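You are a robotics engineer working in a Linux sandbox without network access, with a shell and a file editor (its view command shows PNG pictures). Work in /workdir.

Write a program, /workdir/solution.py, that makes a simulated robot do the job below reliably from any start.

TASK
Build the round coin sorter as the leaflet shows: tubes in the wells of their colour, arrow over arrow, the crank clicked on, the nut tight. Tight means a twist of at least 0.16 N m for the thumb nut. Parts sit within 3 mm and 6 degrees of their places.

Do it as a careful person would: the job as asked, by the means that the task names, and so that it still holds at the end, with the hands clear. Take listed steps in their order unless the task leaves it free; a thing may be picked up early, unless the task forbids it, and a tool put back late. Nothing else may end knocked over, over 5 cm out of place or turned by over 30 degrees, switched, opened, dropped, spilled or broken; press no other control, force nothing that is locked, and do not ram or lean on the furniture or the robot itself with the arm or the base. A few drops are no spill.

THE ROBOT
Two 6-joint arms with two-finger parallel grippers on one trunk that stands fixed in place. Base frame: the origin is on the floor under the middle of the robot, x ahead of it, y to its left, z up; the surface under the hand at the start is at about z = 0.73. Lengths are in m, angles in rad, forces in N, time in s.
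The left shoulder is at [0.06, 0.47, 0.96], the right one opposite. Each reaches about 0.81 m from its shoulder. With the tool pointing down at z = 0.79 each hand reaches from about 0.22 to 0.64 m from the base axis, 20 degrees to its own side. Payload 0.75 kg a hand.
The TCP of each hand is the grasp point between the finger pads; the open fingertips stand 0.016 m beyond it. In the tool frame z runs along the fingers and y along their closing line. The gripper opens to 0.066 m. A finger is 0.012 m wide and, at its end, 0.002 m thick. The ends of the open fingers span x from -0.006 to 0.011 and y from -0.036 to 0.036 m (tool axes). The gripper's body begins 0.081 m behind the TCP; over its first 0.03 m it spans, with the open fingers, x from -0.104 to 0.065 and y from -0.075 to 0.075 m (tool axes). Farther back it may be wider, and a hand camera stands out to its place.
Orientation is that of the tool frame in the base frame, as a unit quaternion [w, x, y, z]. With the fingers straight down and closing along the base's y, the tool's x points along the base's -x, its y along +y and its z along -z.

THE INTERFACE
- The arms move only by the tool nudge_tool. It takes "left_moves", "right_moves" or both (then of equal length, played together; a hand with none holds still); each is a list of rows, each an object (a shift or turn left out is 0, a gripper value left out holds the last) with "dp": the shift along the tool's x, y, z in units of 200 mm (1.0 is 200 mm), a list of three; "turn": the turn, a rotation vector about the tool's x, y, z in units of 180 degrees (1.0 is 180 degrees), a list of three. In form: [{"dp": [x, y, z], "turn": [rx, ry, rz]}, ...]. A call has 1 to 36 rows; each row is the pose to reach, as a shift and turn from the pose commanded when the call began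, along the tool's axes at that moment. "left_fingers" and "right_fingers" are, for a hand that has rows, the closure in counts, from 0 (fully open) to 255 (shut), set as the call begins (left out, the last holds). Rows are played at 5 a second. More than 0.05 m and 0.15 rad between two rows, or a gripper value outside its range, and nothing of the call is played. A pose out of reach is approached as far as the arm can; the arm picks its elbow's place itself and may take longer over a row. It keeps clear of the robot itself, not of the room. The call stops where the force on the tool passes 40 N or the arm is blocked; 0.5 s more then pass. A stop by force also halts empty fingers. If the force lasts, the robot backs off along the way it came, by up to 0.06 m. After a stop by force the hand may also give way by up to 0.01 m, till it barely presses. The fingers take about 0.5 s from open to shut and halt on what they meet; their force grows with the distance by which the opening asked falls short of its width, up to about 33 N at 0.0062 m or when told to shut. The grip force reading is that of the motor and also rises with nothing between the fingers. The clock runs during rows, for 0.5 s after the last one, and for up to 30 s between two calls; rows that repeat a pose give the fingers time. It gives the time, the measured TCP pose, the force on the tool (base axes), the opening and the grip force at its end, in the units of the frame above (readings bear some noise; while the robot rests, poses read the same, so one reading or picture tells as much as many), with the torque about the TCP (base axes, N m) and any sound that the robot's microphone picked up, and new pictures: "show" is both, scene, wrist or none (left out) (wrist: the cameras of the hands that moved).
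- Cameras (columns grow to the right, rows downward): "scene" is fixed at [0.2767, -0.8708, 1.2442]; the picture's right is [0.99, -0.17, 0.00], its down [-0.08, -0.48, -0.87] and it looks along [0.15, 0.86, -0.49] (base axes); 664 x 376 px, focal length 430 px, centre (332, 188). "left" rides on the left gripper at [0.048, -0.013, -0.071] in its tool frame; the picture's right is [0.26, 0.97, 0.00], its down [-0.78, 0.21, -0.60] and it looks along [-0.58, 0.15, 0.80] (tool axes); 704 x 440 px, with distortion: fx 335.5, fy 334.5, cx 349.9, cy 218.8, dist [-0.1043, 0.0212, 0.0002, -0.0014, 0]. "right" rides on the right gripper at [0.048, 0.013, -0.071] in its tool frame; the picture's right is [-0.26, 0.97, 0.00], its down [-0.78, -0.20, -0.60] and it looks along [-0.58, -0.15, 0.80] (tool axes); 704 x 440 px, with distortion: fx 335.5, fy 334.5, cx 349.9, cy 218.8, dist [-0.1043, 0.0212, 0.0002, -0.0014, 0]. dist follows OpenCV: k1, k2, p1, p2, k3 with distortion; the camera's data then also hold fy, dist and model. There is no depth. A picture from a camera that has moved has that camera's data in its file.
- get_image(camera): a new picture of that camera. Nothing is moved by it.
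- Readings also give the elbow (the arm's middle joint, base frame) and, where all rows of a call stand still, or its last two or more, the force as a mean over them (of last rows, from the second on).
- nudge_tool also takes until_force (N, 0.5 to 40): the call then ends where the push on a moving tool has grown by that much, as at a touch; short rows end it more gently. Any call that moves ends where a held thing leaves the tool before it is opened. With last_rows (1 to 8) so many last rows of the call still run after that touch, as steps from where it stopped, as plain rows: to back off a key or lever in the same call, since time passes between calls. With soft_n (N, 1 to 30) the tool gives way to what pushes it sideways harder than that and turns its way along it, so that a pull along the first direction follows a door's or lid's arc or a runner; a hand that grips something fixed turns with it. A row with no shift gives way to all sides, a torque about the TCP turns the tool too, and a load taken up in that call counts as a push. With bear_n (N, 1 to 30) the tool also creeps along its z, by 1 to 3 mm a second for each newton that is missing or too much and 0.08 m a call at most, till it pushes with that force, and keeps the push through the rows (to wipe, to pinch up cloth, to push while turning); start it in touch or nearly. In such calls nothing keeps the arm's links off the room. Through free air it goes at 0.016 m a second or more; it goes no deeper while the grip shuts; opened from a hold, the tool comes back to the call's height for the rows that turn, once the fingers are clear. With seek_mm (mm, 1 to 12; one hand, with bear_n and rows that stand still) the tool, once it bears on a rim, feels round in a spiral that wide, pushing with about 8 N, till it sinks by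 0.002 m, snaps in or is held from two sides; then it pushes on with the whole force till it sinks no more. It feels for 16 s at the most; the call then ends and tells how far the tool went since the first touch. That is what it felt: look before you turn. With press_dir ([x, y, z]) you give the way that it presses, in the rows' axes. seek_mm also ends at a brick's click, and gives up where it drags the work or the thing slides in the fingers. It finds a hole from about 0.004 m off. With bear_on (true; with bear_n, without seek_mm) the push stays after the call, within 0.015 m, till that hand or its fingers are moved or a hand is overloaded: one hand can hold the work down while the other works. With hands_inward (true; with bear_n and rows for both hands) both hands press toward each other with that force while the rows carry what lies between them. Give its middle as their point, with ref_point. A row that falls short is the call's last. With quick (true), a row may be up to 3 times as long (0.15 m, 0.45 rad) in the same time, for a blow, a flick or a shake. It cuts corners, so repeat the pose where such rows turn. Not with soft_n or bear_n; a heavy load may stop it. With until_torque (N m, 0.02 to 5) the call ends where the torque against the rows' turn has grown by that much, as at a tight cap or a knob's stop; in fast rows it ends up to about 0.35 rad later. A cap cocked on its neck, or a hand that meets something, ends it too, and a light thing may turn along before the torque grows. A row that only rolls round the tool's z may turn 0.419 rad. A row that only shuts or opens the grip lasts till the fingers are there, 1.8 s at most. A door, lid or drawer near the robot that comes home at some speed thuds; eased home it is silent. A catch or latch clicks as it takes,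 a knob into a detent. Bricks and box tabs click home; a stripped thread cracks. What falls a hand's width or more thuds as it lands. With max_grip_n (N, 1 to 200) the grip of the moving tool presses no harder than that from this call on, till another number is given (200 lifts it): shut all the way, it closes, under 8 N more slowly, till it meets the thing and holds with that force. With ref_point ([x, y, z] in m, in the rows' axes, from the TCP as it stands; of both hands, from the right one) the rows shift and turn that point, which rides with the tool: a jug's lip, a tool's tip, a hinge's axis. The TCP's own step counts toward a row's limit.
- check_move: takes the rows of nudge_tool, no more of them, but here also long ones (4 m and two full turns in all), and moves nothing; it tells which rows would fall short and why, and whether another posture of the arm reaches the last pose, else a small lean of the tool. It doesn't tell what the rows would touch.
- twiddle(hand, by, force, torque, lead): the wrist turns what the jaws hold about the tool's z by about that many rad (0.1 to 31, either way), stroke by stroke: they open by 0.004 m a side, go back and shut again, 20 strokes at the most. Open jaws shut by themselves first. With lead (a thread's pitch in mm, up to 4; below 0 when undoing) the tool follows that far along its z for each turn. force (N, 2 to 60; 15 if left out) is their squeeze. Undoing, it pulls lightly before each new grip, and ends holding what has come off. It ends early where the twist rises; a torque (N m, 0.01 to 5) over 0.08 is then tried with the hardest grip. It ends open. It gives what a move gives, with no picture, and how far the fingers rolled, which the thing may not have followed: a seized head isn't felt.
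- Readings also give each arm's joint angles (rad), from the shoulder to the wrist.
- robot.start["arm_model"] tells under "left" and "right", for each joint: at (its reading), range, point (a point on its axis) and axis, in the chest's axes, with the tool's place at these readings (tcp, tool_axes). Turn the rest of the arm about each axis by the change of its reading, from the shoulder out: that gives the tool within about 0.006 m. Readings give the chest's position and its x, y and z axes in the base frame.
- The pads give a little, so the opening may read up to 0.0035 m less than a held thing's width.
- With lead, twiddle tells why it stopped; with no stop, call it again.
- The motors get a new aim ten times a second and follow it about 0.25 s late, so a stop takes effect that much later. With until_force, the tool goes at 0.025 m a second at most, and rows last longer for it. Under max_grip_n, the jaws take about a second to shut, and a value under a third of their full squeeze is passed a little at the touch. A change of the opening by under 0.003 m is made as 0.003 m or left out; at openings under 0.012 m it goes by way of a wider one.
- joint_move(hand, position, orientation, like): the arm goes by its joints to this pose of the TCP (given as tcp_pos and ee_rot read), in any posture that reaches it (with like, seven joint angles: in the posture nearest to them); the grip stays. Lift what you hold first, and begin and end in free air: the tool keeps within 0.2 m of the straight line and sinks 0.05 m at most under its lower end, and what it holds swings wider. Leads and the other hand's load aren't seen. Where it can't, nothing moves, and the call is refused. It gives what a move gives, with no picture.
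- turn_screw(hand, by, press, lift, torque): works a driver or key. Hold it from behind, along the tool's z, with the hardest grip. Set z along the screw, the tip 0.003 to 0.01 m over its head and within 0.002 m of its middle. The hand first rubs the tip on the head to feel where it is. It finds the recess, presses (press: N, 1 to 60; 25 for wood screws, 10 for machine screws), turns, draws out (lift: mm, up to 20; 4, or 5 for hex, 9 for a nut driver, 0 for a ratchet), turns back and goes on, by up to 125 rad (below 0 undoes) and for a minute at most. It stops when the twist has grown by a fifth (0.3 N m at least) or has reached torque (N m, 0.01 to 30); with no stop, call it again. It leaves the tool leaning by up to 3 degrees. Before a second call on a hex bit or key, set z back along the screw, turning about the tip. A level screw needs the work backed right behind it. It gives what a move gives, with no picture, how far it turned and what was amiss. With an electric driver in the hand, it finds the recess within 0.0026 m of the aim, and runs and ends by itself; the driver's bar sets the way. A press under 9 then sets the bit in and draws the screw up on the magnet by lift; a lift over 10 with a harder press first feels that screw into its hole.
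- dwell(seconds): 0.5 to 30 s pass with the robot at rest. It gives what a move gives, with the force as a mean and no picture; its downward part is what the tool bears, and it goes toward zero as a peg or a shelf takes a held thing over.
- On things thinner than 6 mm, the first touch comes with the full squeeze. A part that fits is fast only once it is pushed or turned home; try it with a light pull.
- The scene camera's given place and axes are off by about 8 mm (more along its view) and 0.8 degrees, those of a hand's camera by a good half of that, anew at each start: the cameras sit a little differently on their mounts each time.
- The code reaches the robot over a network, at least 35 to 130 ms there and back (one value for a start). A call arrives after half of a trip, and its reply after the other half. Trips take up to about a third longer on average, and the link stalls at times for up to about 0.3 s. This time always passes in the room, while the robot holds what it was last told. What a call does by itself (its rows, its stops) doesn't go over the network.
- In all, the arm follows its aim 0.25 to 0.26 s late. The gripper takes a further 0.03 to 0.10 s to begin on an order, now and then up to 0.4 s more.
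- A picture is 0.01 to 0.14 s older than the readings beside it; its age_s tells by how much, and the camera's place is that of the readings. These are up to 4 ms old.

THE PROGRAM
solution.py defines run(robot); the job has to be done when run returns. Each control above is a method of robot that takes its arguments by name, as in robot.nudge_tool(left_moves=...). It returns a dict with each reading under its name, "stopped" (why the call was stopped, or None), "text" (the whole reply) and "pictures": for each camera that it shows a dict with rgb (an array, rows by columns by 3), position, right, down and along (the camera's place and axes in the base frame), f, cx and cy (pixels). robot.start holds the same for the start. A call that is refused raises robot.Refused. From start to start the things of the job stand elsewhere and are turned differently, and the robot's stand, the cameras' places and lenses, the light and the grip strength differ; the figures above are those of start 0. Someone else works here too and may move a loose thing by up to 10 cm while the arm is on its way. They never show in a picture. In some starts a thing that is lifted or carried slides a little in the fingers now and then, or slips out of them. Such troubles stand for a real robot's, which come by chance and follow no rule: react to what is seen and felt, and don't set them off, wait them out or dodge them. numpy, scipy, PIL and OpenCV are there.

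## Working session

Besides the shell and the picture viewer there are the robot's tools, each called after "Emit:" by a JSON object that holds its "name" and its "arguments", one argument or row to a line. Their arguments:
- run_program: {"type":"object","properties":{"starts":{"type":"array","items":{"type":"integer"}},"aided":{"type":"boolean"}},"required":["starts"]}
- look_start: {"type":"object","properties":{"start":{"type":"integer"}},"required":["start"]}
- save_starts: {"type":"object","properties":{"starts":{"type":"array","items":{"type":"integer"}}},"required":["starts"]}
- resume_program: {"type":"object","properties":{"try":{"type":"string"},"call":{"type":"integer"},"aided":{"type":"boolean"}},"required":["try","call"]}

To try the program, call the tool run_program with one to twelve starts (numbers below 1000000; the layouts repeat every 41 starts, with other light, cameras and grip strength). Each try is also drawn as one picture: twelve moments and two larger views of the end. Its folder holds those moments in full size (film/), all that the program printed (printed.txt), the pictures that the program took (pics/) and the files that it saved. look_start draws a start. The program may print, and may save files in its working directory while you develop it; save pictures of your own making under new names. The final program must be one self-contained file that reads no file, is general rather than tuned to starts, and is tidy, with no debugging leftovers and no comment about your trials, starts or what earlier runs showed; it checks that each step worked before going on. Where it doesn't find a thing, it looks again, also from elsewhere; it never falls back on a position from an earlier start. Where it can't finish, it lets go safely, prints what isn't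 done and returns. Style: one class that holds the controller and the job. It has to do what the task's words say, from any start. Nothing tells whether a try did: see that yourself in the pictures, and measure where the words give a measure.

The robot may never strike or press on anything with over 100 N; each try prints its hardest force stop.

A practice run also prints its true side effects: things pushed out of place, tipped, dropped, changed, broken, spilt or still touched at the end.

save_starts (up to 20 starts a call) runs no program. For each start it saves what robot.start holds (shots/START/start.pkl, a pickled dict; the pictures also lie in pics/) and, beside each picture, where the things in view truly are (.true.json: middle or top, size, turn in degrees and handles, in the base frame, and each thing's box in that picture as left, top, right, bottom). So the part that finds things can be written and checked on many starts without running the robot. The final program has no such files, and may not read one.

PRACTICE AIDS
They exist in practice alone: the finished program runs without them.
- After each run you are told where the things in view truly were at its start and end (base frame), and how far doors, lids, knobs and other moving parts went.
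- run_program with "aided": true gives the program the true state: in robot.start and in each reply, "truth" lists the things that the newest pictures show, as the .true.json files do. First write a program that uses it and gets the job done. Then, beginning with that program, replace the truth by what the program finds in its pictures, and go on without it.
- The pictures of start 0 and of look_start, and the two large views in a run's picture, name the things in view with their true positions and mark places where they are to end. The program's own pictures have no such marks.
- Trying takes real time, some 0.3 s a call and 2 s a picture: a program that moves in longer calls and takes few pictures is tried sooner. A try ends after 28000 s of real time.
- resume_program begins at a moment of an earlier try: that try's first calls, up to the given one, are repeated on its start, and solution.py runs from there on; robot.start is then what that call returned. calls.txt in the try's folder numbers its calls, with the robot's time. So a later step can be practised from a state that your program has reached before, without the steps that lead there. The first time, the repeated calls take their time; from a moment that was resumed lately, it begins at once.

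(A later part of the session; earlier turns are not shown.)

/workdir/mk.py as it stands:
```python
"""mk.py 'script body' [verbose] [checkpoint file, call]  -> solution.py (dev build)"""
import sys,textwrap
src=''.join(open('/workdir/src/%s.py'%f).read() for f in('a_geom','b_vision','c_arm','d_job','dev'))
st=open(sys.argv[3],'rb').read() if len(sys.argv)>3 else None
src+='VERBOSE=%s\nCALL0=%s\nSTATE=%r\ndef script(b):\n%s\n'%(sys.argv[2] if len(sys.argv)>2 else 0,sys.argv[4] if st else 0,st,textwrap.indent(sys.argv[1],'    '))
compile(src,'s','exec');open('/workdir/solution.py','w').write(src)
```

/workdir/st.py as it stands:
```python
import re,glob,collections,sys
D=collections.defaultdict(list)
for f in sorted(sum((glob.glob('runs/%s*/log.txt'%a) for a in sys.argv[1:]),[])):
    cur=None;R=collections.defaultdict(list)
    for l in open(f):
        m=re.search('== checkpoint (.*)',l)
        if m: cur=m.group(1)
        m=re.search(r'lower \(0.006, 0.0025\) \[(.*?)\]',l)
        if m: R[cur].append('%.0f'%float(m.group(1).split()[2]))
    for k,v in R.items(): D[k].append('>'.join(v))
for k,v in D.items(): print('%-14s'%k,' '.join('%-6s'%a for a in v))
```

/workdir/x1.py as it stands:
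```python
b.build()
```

```bash
cd /workdir && python3 mk.py "$(cat x1.py)" 1
```

```text
(no output)
```

Emit:
{"name": "run_program", "arguments": {
  "starts": [7,8,10,16]
}}

```text
start 7: the program ran to its end; ended at 995 s after 647 calls; force stops 0; side effects: none; picture: runs/019_start7/film.png
truly, at the start (base frame, m): round coin sorter base middle [0.468, -0.034, 0.741], turned -87.0 degrees; five pence tube middle [0.4, 0.328, 0.771], turned -90.0 degrees; one penny tube middle [0.32, 0.394, 0.771], turned -90.0 degrees; twenty pence tube middle [0.4, 0.196, 0.771], turned -90.0 degrees; one pound tube middle [0.32, 0.262, 0.771], turned -90.0 degrees; ten pence tube middle [0.4, 0.394, 0.771], turned -90.0 degrees; two pence tube middle [0.32, 0.328, 0.771], turned -90.0 degrees; fifty pence tube middle [0.32, 0.196, 0.771], turned -90.0 degrees; two pound tube middle [0.4, 0.262, 0.771], turned -90.0 degrees; pillar middle [0.505, 0.25, 0.78], turned -90.0 degrees; pillar middle [0.57, 0.25, 0.78], turned -90.0 degrees; pillar middle [0.505, 0.19, 0.78], turned -90.0 degrees; pillar middle [0.57, 0.19, 0.78], turned -90.0 degrees; gauge plate middle [0.524, -0.249, 0.766], turned -92.0 degrees; hopper ring middle [0.348, -0.346, 0.746], turned -92.0 degrees; coin wheel middle [0.54, 0.357, 0.747], turned -90.0 degrees
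truly, at the end (base frame, m): round coin sorter base middle [0.363, 0.012, 0.741], turned -94.0 degrees; five pence tube middle [0.316, -0.004, 0.773], turned -93.0 degrees; one penny tube middle [0.343, -0.034, 0.773], turned -92.0 degrees; twenty pence tube middle [0.382, -0.037, 0.773], turned -94.0 degrees; one pound tube middle [0.412, -0.011, 0.773], turned -93.0 degrees; ten pence tube middle [0.414, 0.029, 0.773], turned -93.0 degrees; two pence tube middle [0.388, 0.059, 0.773], turned -93.0 degrees; fifty pence tube middle [0.348, 0.061, 0.773], turned -93.0 degrees; two pound tube middle [0.318, 0.035, 0.773], turned -93.0 degrees; pillar middle [0.424, -0.055, 0.784], turned -89.0 degrees; pillar middle [0.3, -0.046, 0.784], turned -99.0 degrees; pillar middle [0.431, 0.07, 0.784], turned -78.0 degrees; pillar middle [0.307, 0.078, 0.784], turned -105.0 degrees; gauge plate middle [0.357, 0.011, 0.848], turned -94.0 degrees; hopper ring middle [0.365, 0.011, 0.832], turned -94.0 degrees; coin wheel middle [0.365, 0.01, 0.833], turned -95.0 degrees
FAILED RuntimeError('the thumb nut did not come tight')
real 1969 s built 19

start 8: the program ran to its end; ended at 945 s after 604 calls; force stops 0; side effects: none; picture: runs/019_start8/film.png
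truly, at the start (base frame, m): round coin sorter base middle [0.508, -0.042, 0.741], turned -85.0 degrees; five pence tube middle [0.45, 0.328, 0.771], turned -90.0 degrees; one penny tube middle [0.37, 0.394, 0.771], turned -90.0 degrees; twenty pence tube middle [0.45, 0.196, 0.771], turned -90.0 degrees; one pound tube middle [0.37, 0.262, 0.771], turned -90.0 degrees; ten pence tube middle [0.45, 0.394, 0.771], turned -90.0 degrees; two pence tube middle [0.37, 0.328, 0.771], turned -90.0 degrees; fifty pence tube middle [0.37, 0.196, 0.771], turned -90.0 degrees; two pound tube middle [0.45, 0.262, 0.771], turned -90.0 degrees; pillar middle [0.555, 0.25, 0.78], turned -90.0 degrees; pillar middle [0.62, 0.25, 0.78], turned -90.0 degrees; pillar middle [0.555, 0.19, 0.78], turned -90.0 degrees; pillar middle [0.62, 0.19, 0.78], turned -90.0 degrees; gauge plate middle [0.57, -0.276, 0.766], turned -92.0 degrees; hopper ring middle [0.393, -0.373, 0.746], turned -92.0 degrees; coin wheel middle [0.59, 0.357, 0.747], turned -90.0 degrees
truly, at the end (base frame, m): round coin sorter base middle [0.411, 0.037, 0.741], turned -95.0 degrees; five pence tube middle [0.364, 0.022, 0.773], turned -94.0 degrees; one penny tube middle [0.389, -0.009, 0.773], turned -94.0 degrees; twenty pence tube middle [0.429, -0.012, 0.773], turned -95.0 degrees; one pound tube middle [0.459, 0.013, 0.773], turned -94.0 degrees; ten pence tube middle [0.463, 0.054, 0.773], turned -94.0 degrees; two pence tube middle [0.437, 0.083, 0.773], turned -94.0 degrees; fifty pence tube middle [0.397, 0.087, 0.773], turned -96.0 degrees; two pound tube middle [0.367, 0.062, 0.773], turned -92.0 degrees; pillar middle [0.47, -0.03, 0.784], turned -90.0 degrees; pillar middle [0.347, -0.019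, 0.784], turned -85.0 degrees; pillar middle [0.48, 0.094, 0.784], turned -92.0 degrees; pillar middle [0.357, 0.105, 0.784], turned -92.0 degrees; gauge plate middle [0.405, 0.037, 0.848], turned -95.0 degrees; hopper ring middle [0.414, 0.037, 0.832], turned -95.0 degrees; coin wheel middle [0.413, 0.036, 0.833], turned -95.0 degrees
FAILED RuntimeError('the thumb nut did not come tight')
real 1856 s built 19

start 10: the program ran to its end; ended at 1217 s after 845 calls; force stops 0; side effects: none; picture: runs/019_start10/film.png
truly, at the start (base frame, m): round coin sorter base middle [0.503, 0.059, 0.741], turned -92.0 degrees; five pence tube middle [0.45, 0.428, 0.771], turned -90.0 degrees; one penny tube middle [0.37, 0.494, 0.771], turned -90.0 degrees; twenty pence tube middle [0.45, 0.296, 0.771], turned -90.0 degrees; one pound tube middle [0.37, 0.362, 0.771], turned -90.0 degrees; ten pence tube middle [0.45, 0.494, 0.771], turned -90.0 degrees; two pence tube middle [0.37, 0.428, 0.771], turned -90.0 degrees; fifty pence tube middle [0.37, 0.296, 0.771], turned -90.0 degrees; two pound tube middle [0.45, 0.362, 0.771], turned -90.0 degrees; pillar middle [0.555, 0.35, 0.78], turned -90.0 degrees; pillar middle [0.62, 0.35, 0.78], turned -90.0 degrees; pillar middle [0.555, 0.29, 0.78], turned -90.0 degrees; pillar middle [0.62, 0.29, 0.78], turned -90.0 degrees; gauge plate middle [0.562, -0.148, 0.766], turned -92.0 degrees; hopper ring middle [0.385, -0.245, 0.746], turned -92.0 degrees; coin wheel middle [0.59, 0.457, 0.747], turned -90.0 degrees
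truly, at the end (base frame, m): round coin sorter base middle [0.397, 0.058, 0.741], turned -89.0 degrees; five pence tube middle [0.352, 0.037, 0.773], turned -90.0 degrees; one penny tube middle [0.38, 0.01, 0.773], turned -105.0 degrees; twenty pence tube middle [0.42, 0.009, 0.773], turned -90.0 degrees; one pound tube middle [0.447, 0.038, 0.773], turned -103.0 degrees; ten pence tube middle [0.447, 0.079, 0.773], turned -90.0 degrees; two pence tube middle [0.418, 0.106, 0.773], turned -90.0 degrees; fifty pence tube middle [0.378, 0.105, 0.773], turned -91.0 degrees; two pound tube middle [0.351, 0.077, 0.773], turned -89.0 degrees; pillar middle [0.463, -0.003, 0.784], turned -83.0 degrees; pillar middle [0.338, -0.006, 0.784], turned -98.0 degrees; pillar middle [0.46, 0.121, 0.784], turned -76.0 degrees; pillar middle [0.336, 0.118, 0.784], turned -87.0 degrees; gauge plate middle [0.39, 0.057, 0.848], turned -89.0 degrees; hopper ring middle [0.4, 0.058, 0.832], turned -89.0 degrees; coin wheel middle [0.399, 0.057, 0.833], turned -89.0 degrees
FAILED RuntimeError('the thumb nut did not come tight')
real 2571 s built 19

start 16: the program ran to its end; ended at 1103 s after 734 calls; force stops 0; side effects: none; picture: runs/019_start16/film.png
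truly, at the start (base frame, m): round coin sorter base middle [0.457, 0.122, 0.741], turned -87.0 degrees; five pence tube middle [0.4, 0.478, 0.771], turned -90.0 degrees; one penny tube middle [0.32, 0.544, 0.771], turned -90.0 degrees; twenty pence tube middle [0.4, 0.346, 0.771], turned -90.0 degrees; one pound tube middle [0.32, 0.412, 0.771], turned -90.0 degrees; ten pence tube middle [0.4, 0.544, 0.771], turned -90.0 degrees; two pence tube middle [0.32, 0.478, 0.771], turned -90.0 degrees; fifty pence tube middle [0.32, 0.346, 0.771], turned -90.0 degrees; two pound tube middle [0.4, 0.412, 0.771], turned -90.0 degrees; pillar middle [0.505, 0.4, 0.78], turned -90.0 degrees; pillar middle [0.57, 0.4, 0.78], turned -90.0 degrees; pillar middle [0.505, 0.34, 0.78], turned -90.0 degrees; pillar middle [0.57, 0.34, 0.78], turned -90.0 degrees; gauge plate middle [0.507, -0.117, 0.766], turned -88.0 degrees; hopper ring middle [0.336, -0.224, 0.746], turned -88.0 degrees; coin wheel middle [0.54, 0.507, 0.747], turned -90.0 degrees
truly, at the end (base frame, m): round coin sorter base middle [0.351, 0.082, 0.741], turned -91.0 degrees; five pence tube middle [0.305, 0.064, 0.773], turned -93.0 degrees; one pound tube middle [0.402, 0.061, 0.773], turned -92.0 degrees; ten pence tube middle [0.402, 0.101, 0.773], turned -94.0 degrees; two pence tube middle [0.374, 0.13, 0.773], turned -93.0 degrees; fifty pence tube middle [0.335, 0.13, 0.773], turned -92.0 degrees; two pound tube middle [0.307, 0.102, 0.773], turned -92.0 degrees; pillar middle [0.415, 0.018, 0.784], turned -92.0 degrees; pillar middle [0.29, 0.021, 0.784], turned -92.0 degrees; pillar middle [0.418, 0.142, 0.784], turned -90.0 degrees; pillar middle [0.293, 0.145, 0.784], turned -91.0 degrees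; gauge plate middle [0.345, 0.082, 0.848], turned -92.0 degrees; hopper ring middle [0.353, 0.082, 0.832], turned -92.0 degrees; coin wheel middle [0.354, 0.082, 0.833], turned -92.0 degrees; collar middle [0.354, 0.082, 0.859], turned -91.0 degrees; crank middle [0.353, 0.056, 0.859], turned -92.0 degrees
FAILED RuntimeError('the thumb nut did not come tight')
real 2110 s built 19
```

```bash
cd /workdir; for s in 7 8; do awk '/checkpoint screw/,0' runs/019_start$s/log.txt | cut -c1-150 | head -24; echo; done; for s in 10 16; do awk '/checkpoint screw/,0' runs/019_start$s/log.txt | cut -c1-150 | head -12; echo; done
```

```text
[551 873] == checkpoint screw
[554 881]   sorter n885 s0.73 d[0.1 0.  0.3] r[-0.  -0.1  0. ] 
[556 886]    roll -2.80 q6 2.786 True [-0.9  0.4 40. ] T -0.07 [4.3, -7.5, 4.2] 43.0
   ~~ 557 left hand out of reach, approached as far as the arm can: row 4 (row 4: joint 6 at its end (1 is at the shoulder); short by 0.002 m and 0.08
[562 892]    settle 4 [-1.   0.2 -3.6] [-0.7 -0.4  0.2]
[563 894]    grip_nut left False 24.1
[565 897]   SCREW False
[565 897] == checkpoint screw
[568 906]   sorter n888 s0.74 d[ 0.1 -0.1 -0.1] r[-0.  -0.2 -0.1] 
[570 910]    roll -2.80 q6 2.787 True [ 0.4  0.7 39.5] T -0.02 [1.3, -2.6, 3.4] 43.0
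   ~~ 571 left hand out of reach, approached as far as the arm can: row 4 (row 4: joint 6 at its end (1 is at the shoulder); short by 0.001 m and 0.07
[575 916]    settle 3 [-1.   0.5  0.3] [-0.3  0.2 -0.3]
[576 917]    grip_nut left True 26.2
   !! stopped 577 stopped in row 3 (left hand): the torque grew by the amount asked; the commanded pose is now the measured one
   ~~ 577 left hand out of reach, approached as far as the arm can: row 2 (row 2: joint 6 at its end (1 is at the shoulder); short by 0.001 m and 0.10
[578 919]    roll 2.40 q6 2.919 False [-0.2 -0.4 13.9] T -0.02 [-9.4, 14.8, -5.7] 26.3
   ~~ 580 left hand out of reach, approached as far as the arm can: row 1 (row 1: joint 6 at its end (1 is at the shoulder); short by 0.001 m and 0.24
[581 922]    roll -2.80 q6 3.058 False [ 0.7 -2.3 17.5] T 0.01 [-6.7, 10.6, -4.4] 43.3
[582 924]    settle 0 [-0.5  0.5 -2.2] [ 0.4  0.2 -0. ]
[583 925]    grip_nut left True 25.0
   ~~ 584 left hand out of reach, approached as far as the arm can: row 1 (row 1: joint 6 at its end (1 is at the shoulder); short by 0.001 m and 0.17
[585 927]    roll 2.40 q6 3.062 False [-0.3 -0.3 11.2] T 0.05 [-11.0, 15.4, -5.8] 25.0
   ~~ 587 left hand out of reach, approached as far as the arm can: row 1 (row 1: joint 6 at its end (1 is at the shoulder); short by 0.001 m and 0.38
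[588 930]    roll -2.80 q6 3.061 False [ 0.6 -1.1 14.7] T 0.0 [-8.5, 12.6, -4.1] 44.0

[552 873] == checkpoint screw
[555 881]   sorter n864 s0.65 d[0.6 0.1 0.5] r[-0.  -0.3  0.3] 
[557 885]    roll -2.80 q6 2.712 True [-1.1  0.8 38.6] T -0.02 [-7.3, 7.2, 0.0] 43.0
   ~~ 558 left hand out of reach, approached as far as the arm can: row 5 (row 5: joint 6 at its end (1 is at the shoulder); short by 0.001 m and 0.08
[562 891]    settle 3 [-0.1  0.7 -2.7] [-0.2 -0.2  0. ]
[563 892]    grip_nut left False 24.5
[565 896]   SCREW False
[565 896] == checkpoint screw
[568 904]   sorter n873 s0.66 d[ 0.1 -0.1  0.4] r[ 0.  -0.4 -0. ] 
[570 908]    roll -2.80 q6 2.715 True [-0.3  0.  38.6] T -0.02 [-6.0, 7.3, -0.1] 43.5
   ~~ 571 left hand out of reach, approached as far as the arm can: row 5 (row 5: joint 6 at its end (1 is at the shoulder); short by 0.001 m and 0.08
[578 917]    settle 6 [-0.2  0.4 -0.1] [ 0.1 -0.2 -0.2]
[579 918]    grip_nut left True 25.2
   !! stopped 580 stopped in row 3 (left hand): the torque grew by the amount asked; the commanded pose is now the measured one
[581 920]    roll 2.40 q6 2.834 False [ 1.   0.5 12.3] T -0.01 [-10.0, 13.0, -3.8] 25.3
   ~~ 583 left hand out of reach, approached as far as the arm can: row 1 (row 1: joint 6 at its end (1 is at the shoulder); short by 0.001 m and 0.15
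[584 923]    roll -2.80 q6 3.057 False [ 2.5 -2.  12.2] T -0.01 [9.7, -10.4, -0.1] 43.3
[586 925]    settle 2 [ 0.3 -0.7  1.5] [-0.3 -0.2  0.1]
[587 927]    grip_nut left True 26.3
   ~~ 588 left hand out of reach, approached as far as the arm can: row 1 (row 1: joint 6 at its end (1 is at the shoulder); short by 0.001 m and 0.15
[589 928]    roll 2.40 q6 3.057 False [ 1.6 -0.2 13.3] T -0.01 [-8.7, 10.0, -5.0] 26.5
   ~~ 591 left hand out of reach, approached as far as the arm can: row 1 (row 1: joint 6 at its end (1 is at the shoulder); short by 0.001 m and 0.38
[592 931]    roll -2.80 q6 3.060 False [ 3.5 -1.7 15.6] T -0.02 [10.5, -11.4, 1.8] 43.5
[593 932]    settle 0 [ 0.5  0.1 -0.2] [-0.2 -0.1 -0.1]

[657 997] == checkpoint screw
[660 1005]   sorter n883 s0.73 d[-0.7 -0.3 -0.2] r[-0.2  0.2 -0. ] 
[662 1010]    roll -2.80 q6 2.905 True [-0.   0.3 42.8] T -0.02 [-3.5, 4.5, 1.6] 43.0
   ~~ 663 left hand out of reach, approached as far as the arm can: row 3 (row 3: joint 6 at its end (1 is at the shoulder); short by 0.002 m and 0.10
[667 1015]    settle 3 [-0.9 -0.3  1.5] [-0.   0.2  0.1]
[668 1016]    grip_nut left True 26.4
   !! stopped 669 stopped in row 3 (left hand): the torque grew by the amount asked; the commanded pose is now the measured one
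   ~~ 669 left hand out of reach, approached as far as the arm can: row 2 (row 2: joint 6 at its end (1 is at the shoulder); short by 0.002 m and 0.17
[670 1018]    roll 2.40 q6 2.997 False [-0.1 -0.6 13. ] T -0.01 [-4.9, 5.9, -4.3] 26.4
   ~~ 672 left hand out of reach, approached as far as the arm can: row 1 (row 1: joint 6 at its end (1 is at the shoulder); short by 0.005 m and 0.31
[673 1022]    roll -2.80 q6 3.055 False [-0.2 -1.4 10.1] T -0.02 [-3.6, 5.0, -2.6] 43.4
[675 1024]    settle 2 [-0.7 -0.7  0.3] [-0.   0.3 -0. ]

[707 1056] == checkpoint screw
[710 1064]   sorter n883 s0.59 d[-0.5 -0.   0. ] r[-0.2 -0.   0.1] 
[712 1068]    roll -2.80 q6 2.718 True [ 0.5  1.  41.4] T 0.03 [1.1, -1.2, 2.9] 43.6
   ~~ 713 left hand out of reach, approached as far as the arm can: row 5 (row 5: joint 6 at its end (1 is at the shoulder); short by 0.001 m and 0.08
[719 1076]    settle 5 [ 0.3 -0.4 -0.8] [ 0.2  0.1 -0.1]
[720 1077]    grip_nut left False 24.8
[722 1080]   SCREW False
[722 1080] == checkpoint screw
[725 1089]   sorter n882 s0.56 d[-1.1 -0.2 -1. ] r[ 0.1 -0.3  0.3] 
[727 1093]    roll -2.80 q6 2.723 True [-0.5  0.8 40. ] T -0.11 [-2.8, 3.6, 1.4] 43.8
   ~~ 728 left hand out of reach, approached as far as the arm can: row 5 (row 5: joint 6 at its end (1 is at the shoulder); short by 0.001 m and 0.08
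[731 1098]    settle 2 [ 0.9  0.1 -0.4] [-0.1  0.2  0.1]
```

```bash
cd /workdir && python3 st.py 019; grep -E "FIND|NOT|None|False|CLICK|!!|~~" runs/019_start*/log.txt | grep -v -E "roll|grip_nut|SCREW" | cut -c10-170
```

```text
purple tube    0      1      1      1     
green tube     1      12>11>12>1 1      0     
orange tube    1      12>1   11>0   0     
blue tube      1      12>0   1      -0    
yellow tube    0      12>12>1 0      0     
teal tube      12>1   0      0      1     
red tube       0      0      0      -0    
white tube     0      -0     0      0     
first pillar   1      -1     -1     -0    
second pillar  13>13>13>13>13>0 0      -1     -0    
third pillar   0      1      1      -0    
fourth pillar  13>0   14>13>-1 0      13>0  
gauge plate    2      2      0      1>1   
hopper ring    0      0      8>1    1     
coin wheel     0      1      0      0     
crank          1      1      1      1     
collar         1      -0     1      -0    
thumb nut      0      0      0      0     
start10/log.txt:[66 120]   FIND sorter 14.0 [402.1  53.9 751.9] y0.6 l0.0 n646 s0.18 d[ 0.6 -0.5  1. ] r[-0.2 -0.   0. ]
start10/log.txt:   ~~ 596 heard: snap
start10/log.txt:[597 921]   CLICK True 7
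start10/log.txt:   ~~ 663 left hand out of reach, approached as far as the arm can: row 3 (row 3: joint 6 at its end (1 is at the shoulder); short by 0.002 m and
start10/log.txt:   !! stopped 669 stopped in row 3 (left hand): the torque grew by the amount asked; the commanded pose is now the measured one
start10/log.txt:   ~~ 669 left hand out of reach, approached as far as the arm can: row 2 (row 2: joint 6 at its end (1 is at the shoulder); short by 0.002 m and
start10/log.txt:   ~~ 672 left hand out of reach, approached as far as the arm can: row 1 (row 1: joint 6 at its end (1 is at the shoulder); short by 0.005 m and
start10/log.txt:   ~~ 677 left hand out of reach, approached as far as the arm can: row 1 (row 1: joint 6 at its end (1 is at the shoulder); short by 0.001 m and
start10/log.txt:   ~~ 680 left hand out of reach, approached as far as the arm can: row 1 (row 1: joint 6 at its end (1 is at the shoulder); short by 0.006 m and
start10/log.txt:   ~~ 683 left hand out of reach, approached as far as the arm can: row 1 (row 1: joint 6 at its end (1 is at the shoulder); short by 0.002 m and
start10/log.txt:   ~~ 686 left hand out of reach, approached as far as the arm can: row 1 (row 1: joint 6 at its end (1 is at the shoulder); short by 0.006 m and
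start10/log.txt:   ~~ 691 left hand out of reach, approached as far as the arm can: row 1 (row 1: joint 6 at its end (1 is at the shoulder); short by 0.001 m and
start10/log.txt:   ~~ 694 left hand out of reach, approached as far as the arm can: row 1 (row 1: joint 6 at its end (1 is at the shoulder); short by 0.005 m and
start10/log.txt:   ~~ 697 left hand out of reach, approached as far as the arm can: row 1 (row 1: joint 6 at its end (1 is at the shoulder); short by 0.002 m and
start10/log.txt:   ~~ 700 left hand out of reach, approached as far as the arm can: row 1 (row 1: joint 6 at its end (1 is at the shoulder); short by 0.005 m and
start10/log.txt:   ~~ 703 left hand out of reach, approached as far as the arm can: row 1 (row 1: joint 6 at its end (1 is at the shoulder); short by 0.001 m and
start10/log.txt:   ~~ 706 left hand out of reach, approached as far as the arm can: row 1 (row 1: joint 6 at its end (1 is at the shoulder); short by 0.006 m and
start10/log.txt:   ~~ 712 left hand out of reach, approached as far as the arm can: row 1 (row 1: joint 6 at its end (1 is at the shoulder); short by 0.004 m and
start10/log.txt:   ~~ 716 left hand out of reach, approached as far as the arm can: row 1 (row 1: joint 6 at its end (1 is at the shoulder); short by 0.004 m and
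start10/log.txt:   ~~ 720 left hand out of reach, approached as far as the arm can: row 1 (row 1: joint 6 at its end (1 is at the shoulder); short by 0.001 m and
start10/log.txt:   ~~ 723 left hand out of reach, approached as far as the arm can: row 1 (row 1: joint 6 at its end (1 is at the shoulder); short by 0.005 m and
start10/log.txt:   ~~ 728 left hand out of reach, approached as far as the arm can: row 1 (row 1: joint 6 at its end (1 is at the shoulder); short by 0.001 m and
start10/log.txt:   ~~ 731 left hand out of reach, approached as far as the arm can: row 1 (row 1: joint 6 at its end (1 is at the shoulder); short by 0.005 m and
start10/log.txt:   ~~ 734 left hand out of reach, approached as far as the arm can: row 1 (row 1: joint 6 at its end (1 is at the shoulder); short by 0.002 m and
start10/log.txt:   ~~ 737 left hand out of reach, approached as far as the arm can: row 1 (row 1: joint 6 at its end (1 is at the shoulder); short by 0.005 m and
start10/log.txt:   ~~ 741 left hand out of reach, approached as far as the arm can: row 1 (row 1: joint 6 at its end (1 is at the shoulder); short by 0.001 m and
start10/log.txt:   ~~ 744 left hand out of reach, approached as far as the arm can: row 1 (row 1: joint 6 at its end (1 is at the shoulder); short by 0.005 m and
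start10/log.txt:   ~~ 747 left hand out of reach, approached as far as the arm can: row 1 (row 1: joint 6 at its end (1 is at the shoulder); short by 0.001 m and
start10/log.txt:   ~~ 750 left hand out of reach, approached as far as the arm can: row 1 (row 1: joint 6 at its end (1 is at the shoulder); short by 0.006 m and
start10/log.txt:   ~~ 753 left hand out of reach, approached as far as the arm can: row 1 (row 1: joint 6 at its end (1 is at the shoulder); short by 0.002 m and
start10/log.txt:   ~~ 763 left hand out of reach, approached as far as the arm can: row 3 (row 3: joint 6 at its end (1 is at the shoulder); short by 0.002 m and
start10/log.txt:   !! stopped 769 stopped in row 3 (left hand): the torque grew by the amount asked; the commanded pose is now the measured one
start10/log.txt:   ~~ 769 left hand out of reach, approached as far as the arm can: row 2 (row 2: joint 6 at its end (1 is at the shoulder); short by 0.001 m and
start10/log.txt:   ~~ 772 left hand out of reach, approached as far as the arm can: row 1 (row 1: joint 6 at its end (1 is at the shoulder); short by 0.004 m and
start10/log.txt:   ~~ 776 left hand out of reach, approached as far as the arm can: row 1 (row 1: joint 6 at its end (1 is at the shoulder); short by 0.001 m and
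start10/log.txt:   ~~ 779 left hand out of reach, approached as far as the arm can: row 1 (row 1: joint 6 at its end (1 is at the shoulder); short by 0.002 m and
start10/log.txt:   ~~ 782 left hand out of reach, approached as far as the arm can: row 1 (row 1: joint 6 at its end (1 is at the shoulder); short by 0.001 m and
start10/log.txt:   ~~ 785 left hand out of reach, approached as far as the arm can: row 1 (row 1: joint 6 at its end (1 is at the shoulder); short by 0.005 m and
start10/log.txt:   ~~ 790 left hand out of reach, approached as far as the arm can: row 1 (row 1: joint 6 at its end (1 is at the shoulder); short by 0.001 m and
start10/log.txt:   ~~ 793 left hand out of reach, approached as far as the arm can: row 1 (row 1: joint 6 at its end (1 is at the shoulder); short by 0.005 m and
start10/log.txt:   ~~ 796 left hand out of reach, approached as far as the arm can: row 1 (row 1: joint 6 at its end (1 is at the shoulder); short by 0.002 m and
start10/log.txt:   ~~ 799 left hand out of reach, approached as far as the arm can: row 1 (row 1: joint 6 at its end (1 is at the shoulder); short by 0.004 m and
start10/log.txt:   ~~ 803 left hand out of reach, approached as far as the arm can: row 1 (row 1: joint 6 at its end (1 is at the shoulder); short by 0.001 m and
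start10/log.txt:   ~~ 806 left hand out of reach, approached as far as the arm can: row 1 (row 1: joint 6 at its end (1 is at the shoulder); short by 0.005 m and
start10/log.txt:   ~~ 809 left hand out of reach, approached as far as the arm can: row 1 (row 1: joint 6 at its end (1 is at the shoulder); short by 0.002 m and
start10/log.txt:   ~~ 812 left hand out of reach, approached as far as the arm can: row 1 (row 1: joint 6 at its end (1 is at the shoulder); short by 0.005 m and
start10/log.txt:   ~~ 816 left hand out of reach, approached as far as the arm can: row 1 (row 1: joint 6 at its end (1 is at the shoulder); short by 0.001 m and
start10/log.txt:   ~~ 819 left hand out of reach, approached as far as the arm can: row 1 (row 1: joint 6 at its end (1 is at the shoulder); short by 0.004 m and
start10/log.txt:   ~~ 822 left hand out of reach, approached as far as the arm can: row 1 (row 1: joint 6 at its end (1 is at the shoulder); short by 0.002 m and
start10/log.txt:   ~~ 825 left hand out of reach, approached as far as the arm can: row 1 (row 1: joint 6 at its end (1 is at the shoulder); short by 0.005 m and
start10/log.txt:   ~~ 828 left hand out of reach, approached as far as the arm can: row 1 (row 1: joint 6 at its end (1 is at the shoulder); short by 0.001 m and
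start10/log.txt:   ~~ 831 left hand out of reach, approached as far as the arm can: row 1 (row 1: joint 6 at its end (1 is at the shoulder); short by 0.001 m and
start10/log.txt:   ~~ 834 left hand out of reach, approached as far as the arm can: row 1 (row 1: joint 6 at its end (1 is at the shoulder); short by 0.002 m and
start10/log.txt:   ~~ 837 left hand out of reach, approached as far as the arm can: row 1 (row 1: joint 6 at its end (1 is at the shoulder); short by 0.005 m and
start10/log.txt:   ~~ 841 left hand out of reach, approached as far as the arm can: row 1 (row 1: joint 6 at its end (1 is at the shoulder); short by 0.001 m and
start10/log.txt:         ~~~~~~^^^
start10/log.txt:    ~~~~~~~^^
start16/log.txt:[65 124]   FIND sorter 19.3 [351.8  80.6 752.2] y-1.8 l0.0 n637 s0.18 d[ 2.6 -0.  -0.6] r[-0.1  0.1 -1. ]
start16/log.txt:   ~~ 647 heard: snap
start16/log.txt:[648 979]   CLICK True 6
start16/log.txt:   ~~ 713 left hand out of reach, approached as far as the arm can: row 5 (row 5: joint 6 at its end (1 is at the shoulder); short by 0.001 m and
start16/log.txt:   ~~ 728 left hand out of reach, approached as far as the arm can: row 5 (row 5: joint 6 at its end (1 is at the shoulder); short by 0.001 m and
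start16/log.txt:         ~~~~~~^^^
start16/log.txt:    ~~~~~~~^^
start7/log.txt:[53 111]   FIND sorter 10.8 [364.5  12.3 752.7] y-3.6 l0.0 n644 s0.21 d[ 1.7 -0.1  0.6] r[ 0.   0.  -0.7]
start7/log.txt:   ~~ 498 heard: snap
start7/log.txt:[499 799]   CLICK True 6
start7/log.txt:   ~~ 557 left hand out of reach, approached as far as the arm can: row 4 (row 4: joint 6 at its end (1 is at the shoulder); short by 0.002 m and 
start7/log.txt:   ~~ 571 left hand out of reach, approached as far as the arm can: row 4 (row 4: joint 6 at its end (1 is at the shoulder); short by 0.001 m and 
start7/log.txt:   !! stopped 577 stopped in row 3 (left hand): the torque grew by the amount asked; the commanded pose is now the measured one
start7/log.txt:   ~~ 577 left hand out of reach, approached as far as the arm can: row 2 (row 2: joint 6 at its end (1 is at the shoulder); short by 0.001 m and 
start7/log.txt:   ~~ 580 left hand out of reach, approached as far as the arm can: row 1 (row 1: joint 6 at its end (1 is at the shoulder); short by 0.001 m and 
start7/log.txt:   ~~ 584 left hand out of reach, approached as far as the arm can: row 1 (row 1: joint 6 at its end (1 is at the shoulder); short by 0.001 m and 
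start7/log.txt:   ~~ 587 left hand out of reach, approached as far as the arm can: row 1 (row 1: joint 6 at its end (1 is at the shoulder); short by 0.001 m and 
start7/log.txt:   ~~ 591 left hand out of reach, approached as far as the arm can: row 1 (row 1: joint 6 at its end (1 is at the shoulder); short by 0.001 m and 
start7/log.txt:   ~~ 594 left hand out of reach, approached as far as the arm can: row 1 (row 1: joint 6 at its end (1 is at the shoulder); short by 0.001 m and 
start7/log.txt:   ~~ 598 left hand out of reach, approached as far as the arm can: row 1 (row 1: joint 6 at its end (1 is at the shoulder); short by 0.001 m and 
start7/log.txt:   ~~ 601 left hand out of reach, approached as far as the arm can: row 1 (row 1: joint 6 at its end (1 is at the shoulder); short by 0.001 m and 
start7/log.txt:   ~~ 605 left hand out of reach, approached as far as the arm can: row 1 (row 1: joint 6 at its end (1 is at the shoulder); short by 0.001 m and 
start7/log.txt:   ~~ 608 left hand out of reach, approached as far as the arm can: row 1 (row 1: joint 6 at its end (1 is at the shoulder); short by 0.001 m and 
start7/log.txt:   ~~ 612 left hand out of reach, approached as far as the arm can: row 1 (row 1: joint 6 at its end (1 is at the shoulder); short by 0.001 m and 
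start7/log.txt:   ~~ 615 left hand out of reach, approached as far as the arm can: row 1 (row 1: joint 6 at its end (1 is at the shoulder); short by 0.001 m and 
start7/log.txt:   ~~ 618 left hand out of reach, approached as far as the arm can: row 1 (row 1: joint 6 at its end (1 is at the shoulder); short by 0.001 m and 
start7/log.txt:   ~~ 621 left hand out of reach, approached as far as the arm can: row 1 (row 1: joint 6 at its end (1 is at the shoulder); short by 0.001 m and 
start7/log.txt:   ~~ 625 left hand out of reach, approached as far as the arm can: row 1 (row 1: joint 6 at its end (1 is at the shoulder); short by 0.001 m and 
start7/log.txt:   ~~ 628 left hand out of reach, approached as far as the arm can: row 1 (row 1: joint 6 at its end (1 is at the shoulder); short by 0.001 m and 
start7/log.txt:   ~~ 632 left hand out of reach, approached as far as the arm can: row 1 (row 1: joint 6 at its end (1 is at the shoulder); short by 0.001 m and 
start7/log.txt:   ~~ 635 left hand out of reach, approached as far as the arm can: row 1 (row 1: joint 6 at its end (1 is at the shoulder); short by 0.001 m and 
start7/log.txt:   ~~ 639 left hand out of reach, approached as far as the arm can: row 1 (row 1: joint 6 at its end (1 is at the shoulder); short by 0.001 m and 
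start7/log.txt:   ~~ 642 left hand out of reach, approached as far as the arm can: row 1 (row 1: joint 6 at its end (1 is at the shoulder); short by 0.001 m and 
start7/log.txt:         ~~~~~~^^^
start7/log.txt:    ~~~~~~~^^
start8/log.txt:[53 111]   FIND sorter 11.3 [414.9  40.2 751.8] y-4.4 l0.0 n627 s0.20 d[0.4 0.8 0.6] r[ 0.1  0.1 -1.3]
start8/log.txt:[343 553]   grasp fourth pillar False 26.0 14.0
start8/log.txt:[408 643]   sorter n39 s0.44 d[ 0.2 -0.2 -0.1] r[ 0. -0. -0.] NOT THERE
start8/log.txt:[412 653]   FIND sorter 0.2 [415.2  39.5 752.7] y-4.5 l0.0 n1382 s0.21 d[ 1.3 -1.6  1.3] r[ 0.  -0.2  0.5]
start8/log.txt:[425 672]   sorter n39 s0.44 d[ 0.4  0.4 -0.3] r[-0.   0.   0.3] NOT THERE
start8/log.txt:   ~~ 511 heard: snap
start8/log.txt:[512 809]   CLICK True 7
start8/log.txt:   ~~ 558 left hand out of reach, approached as far as the arm can: row 5 (row 5: joint 6 at its end (1 is at the shoulder); short by 0.001 m and 
start8/log.txt:   ~~ 571 left hand out of reach, approached as far as the arm can: row 5 (row 5: joint 6 at its end (1 is at the shoulder); short by 0.001 m and 
start8/log.txt:   !! stopped 580 stopped in row 3 (left hand): the torque grew by the amount asked; the commanded pose is now the measured one
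start8/log.txt:   ~~ 583 left hand out of reach, approached as far as the arm can: row 1 (row 1: joint 6 at its end (1 is at the shoulder); short by 0.001 m and 
start8/log.txt:   ~~ 588 left hand out of reach, approached as far as the arm can: row 1 (row 1: joint 6 at its end (1 is at the shoulder); short by 0.001 m and 
start8/log.txt:   ~~ 591 left hand out of reach, approached as far as the arm can: row 1 (row 1: joint 6 at its end (1 is at the shoulder); short by 0.001 m and 
start8/log.txt:   ~~ 595 left hand out of reach, approached as far as the arm can: row 1 (row 1: joint 6 at its end (1 is at the shoulder); short by 0.001 m and 
start8/log.txt:   ~~ 598 left hand out of reach, approached as far as the arm can: row 1 (row 1: joint 6 at its end (1 is at the shoulder); short by 0.001 m and 
start8/log.txt:         ~~~~~~^^^
start8/log.txt:    ~~~~~~~^^
```

```bash
cd /workdir && wc -l src/*.py && cat src/c_arm.py
```

```text
  247 src/a_geom.py
  240 src/b_vision.py
  127 src/c_arm.py
  700 src/d_job.py
  104 src/dev.py
 1418 total


# ---------------------------------------------------------------- arms

JOINTS = [0, 1, 3, 4, 5, 6]   # the readings that belong to real joints
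HAND_LENGTH = 0.2             # from the wrist's centre to the TCP
ROLL_LIMIT = 2.8              # of the wrist's last joint, either way
REACH = 0.586                 # from the shoulder to the wrist's centre, the elbow still bent

STIFFNESS = np.array([75, 300, 200, 40, 40, 20])   # of the joints, in N m per rad
SINKING = np.array([0, 1, 0, 0, 0, 0])              # the joints' directions as the hand goes down

# An arm's calibration: joint offsets, the camera's shift and turn on its mount, the sag of four
# joints per metre of lever, and the shift of the whole arm. These are their plausible sizes.
CALIBRATION_SPREAD = np.r_[0.02, 0.02, 0.02, [0.06] * 3, [0.004] * 3, [0.006] * 3, [0.015] * 4,
                           0.004, 0.004, 0.006]


def make_arm(side, start):
    model, chest = start['arm_model'][side], np.array(start['chest position'])
    axes = np.array(model['axis'])[JOINTS]
    tool = frame(chest + model['tcp'],
                 Rotation.from_matrix(np.transpose(model['tool_axes'])).as_matrix())
    points, zero = chest + np.array(model['point'])[JOINTS], np.array(model['at'])[JOINTS]
    return Record(side=side, axes=axes / np.linalg.norm(axes, axis=1)[:, None], points=points,
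                  zero=zero, tool=tool, shoulder=points[1], calibration=np.zeros(19),
                  mount=inverse(tool) @ camera_pose(start['pictures'][side]),
                  joints=zero, command=None, direction=np.zeros(6), friction=np.zeros((2, 6)), gains=np.ones(3),
                  calibrated=False, held=None, grip=None)


def forward(arm, joints):
    """The tool's pose as the robot reckons it, and its Jacobian."""
    pose, axes, points = np.eye(4), [], []
    for axis, point, angle in zip(arm.axes, arm.points, joints - arm.zero):
        axes.append(pose[:3, :3] @ axis)
        points.append(carry(pose, point))
        rotation = turn(axis * angle)
        pose = pose @ frame(point - rotation @ point, rotation)
    pose = pose @ arm.tool
    return pose, np.vstack([np.cross(axes, pose[:3, 3] - points).T, np.transpose(axes)])


def true_forward(arm, joints, calibration=None):
    """Where the tool really is at these joint readings, and its Jacobian."""
    c = arm.calibration if calibration is None else calibration
    sag = forward(arm, joints)[1][2] * np.r_[0, c[12:16], 0]
    pose, jacobian = forward(arm, joints + c[:6] + sag)
    return frame(c[16:]) @ pose, jacobian


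def true_mount(arm, calibration=None):
    return moved(arm.mount, (arm.calibration if calibration is None else calibration)[6:12])


def solve_joints(arm, model, pose, joints):
    """Joint angles near the given ones at which `model` puts the tool at the pose."""
    for _ in range(25):
        now, jacobian = model(arm, joints)
        step = np.linalg.solve(jacobian.T @ jacobian + 1e-7 * np.eye(6),
                               jacobian.T @ step_between(now, pose))
        joints = joints + step / max(1, np.abs(step).max() / 0.4)
        if np.abs(step).max() < 1e-5:
            break
    return joints


def stretch(arm, pose):
    return np.linalg.norm(carry(pose, [0, 0, -HAND_LENGTH]) - arm.shoulder)


def within_reach(arm, pose, pivot=None, limit=REACH):
    """The pose, tilted about the pivot (else the TCP) as far as it takes for the arm to reach it."""
    pivot = pose[:3, 3] if pivot is None else pivot
    axis = np.cross(pivot - arm.shoulder, UP)
    axis /= np.linalg.norm(axis)
    for _ in range(40):
        excess = stretch(arm, pose) - limit
        if excess < 1e-4:
            break
        pose = frame(pivot, turn(axis * min(excess / 0.3, 0.05))) @ frame(-pivot) @ pose
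    return pose


def heading(arm, point):
    return np.arctan2(point[1] - arm.shoulder[1], point[0] - arm.shoulder[0])


def lead(arm, joints, direction):
    """By how much each joint's command must lead it to overcome weight and friction."""
    weight = forward(arm, joints)[1][2] * [0, 0.048, 0.02, 0, 0.01, 0]
    friction = np.array([2.7, 7, 2.5, 1.5, 2.5, 2.5]) * 1e-3 + np.abs(weight) * [0, 0.55, 0.2, 0, 0, 0]
    return weight + direction * friction + np.where(direction > 0, *arm.friction)


def fine_step(arm, point, wanted):
    """A small joint step, without the stiff-running shoulder, that moves the tool's `point`."""
    tool, jacobian = true_forward(arm, arm.joints)
    jacobian[:3] += np.cross(jacobian[3:].T, carry(tool, point) - tool[:3, 3]).T
    jacobian[:, 1] = 0
    weights = 1 / np.array([0.2 * MM, 0.2 * MM, 2 * MM, 0.7 * DEG, 0.7 * DEG, 0.2 * DEG])
    return np.linalg.lstsq(jacobian * weights[:, None], wanted * weights, rcond=None)[0]


def hand_points(opening):
    """Points on the surface of the fingers, the gripper's body and the camera, in tool axes."""
    points = []
    for depth in (0, 4, 8, 12, 16, 22, 28, 36):
        far, near, thick = -1.5 - 0.36 * depth, 8.4 + 0.2 * depth, 2.5 + 0.44 * depth
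        points += [(x, side * (opening / MM / 2 + y), 16 - depth) for side in (-1, 1)
                   for x, y in ((far, 0), (near, 0), (near, thick), (3, thick), (far, 2.5))]
    points += [(x, y, -81) for x in range(-104, 66, 24) for y in range(-75, 76, 25)]
    points += [(x, y, z) for x, z in ((66, -57), (48, -70)) for y in range(-36, 37, 8)]
    return np.array(points) * MM


def clearance(points, things):
    """The least distance of each set of points from things given as (shape, pose)."""
    least = np.full(points.shape[:-2], 0.1)
    for form, pose in things:
        local = carry(inverse(pose), points)
        for solid in form.solids:
            radial = np.linalg.norm(local[..., :2] - solid.centre, axis=-1) - solid.radius
            for *centre, radius in solid.holes:
                radial = np.maximum(radial, radius - np.linalg.norm(local[..., :2] - centre, axis=-1))
            least = np.minimum(least, np.maximum(radial, local[..., 2] - solid.high).min(-1))
    return least
```

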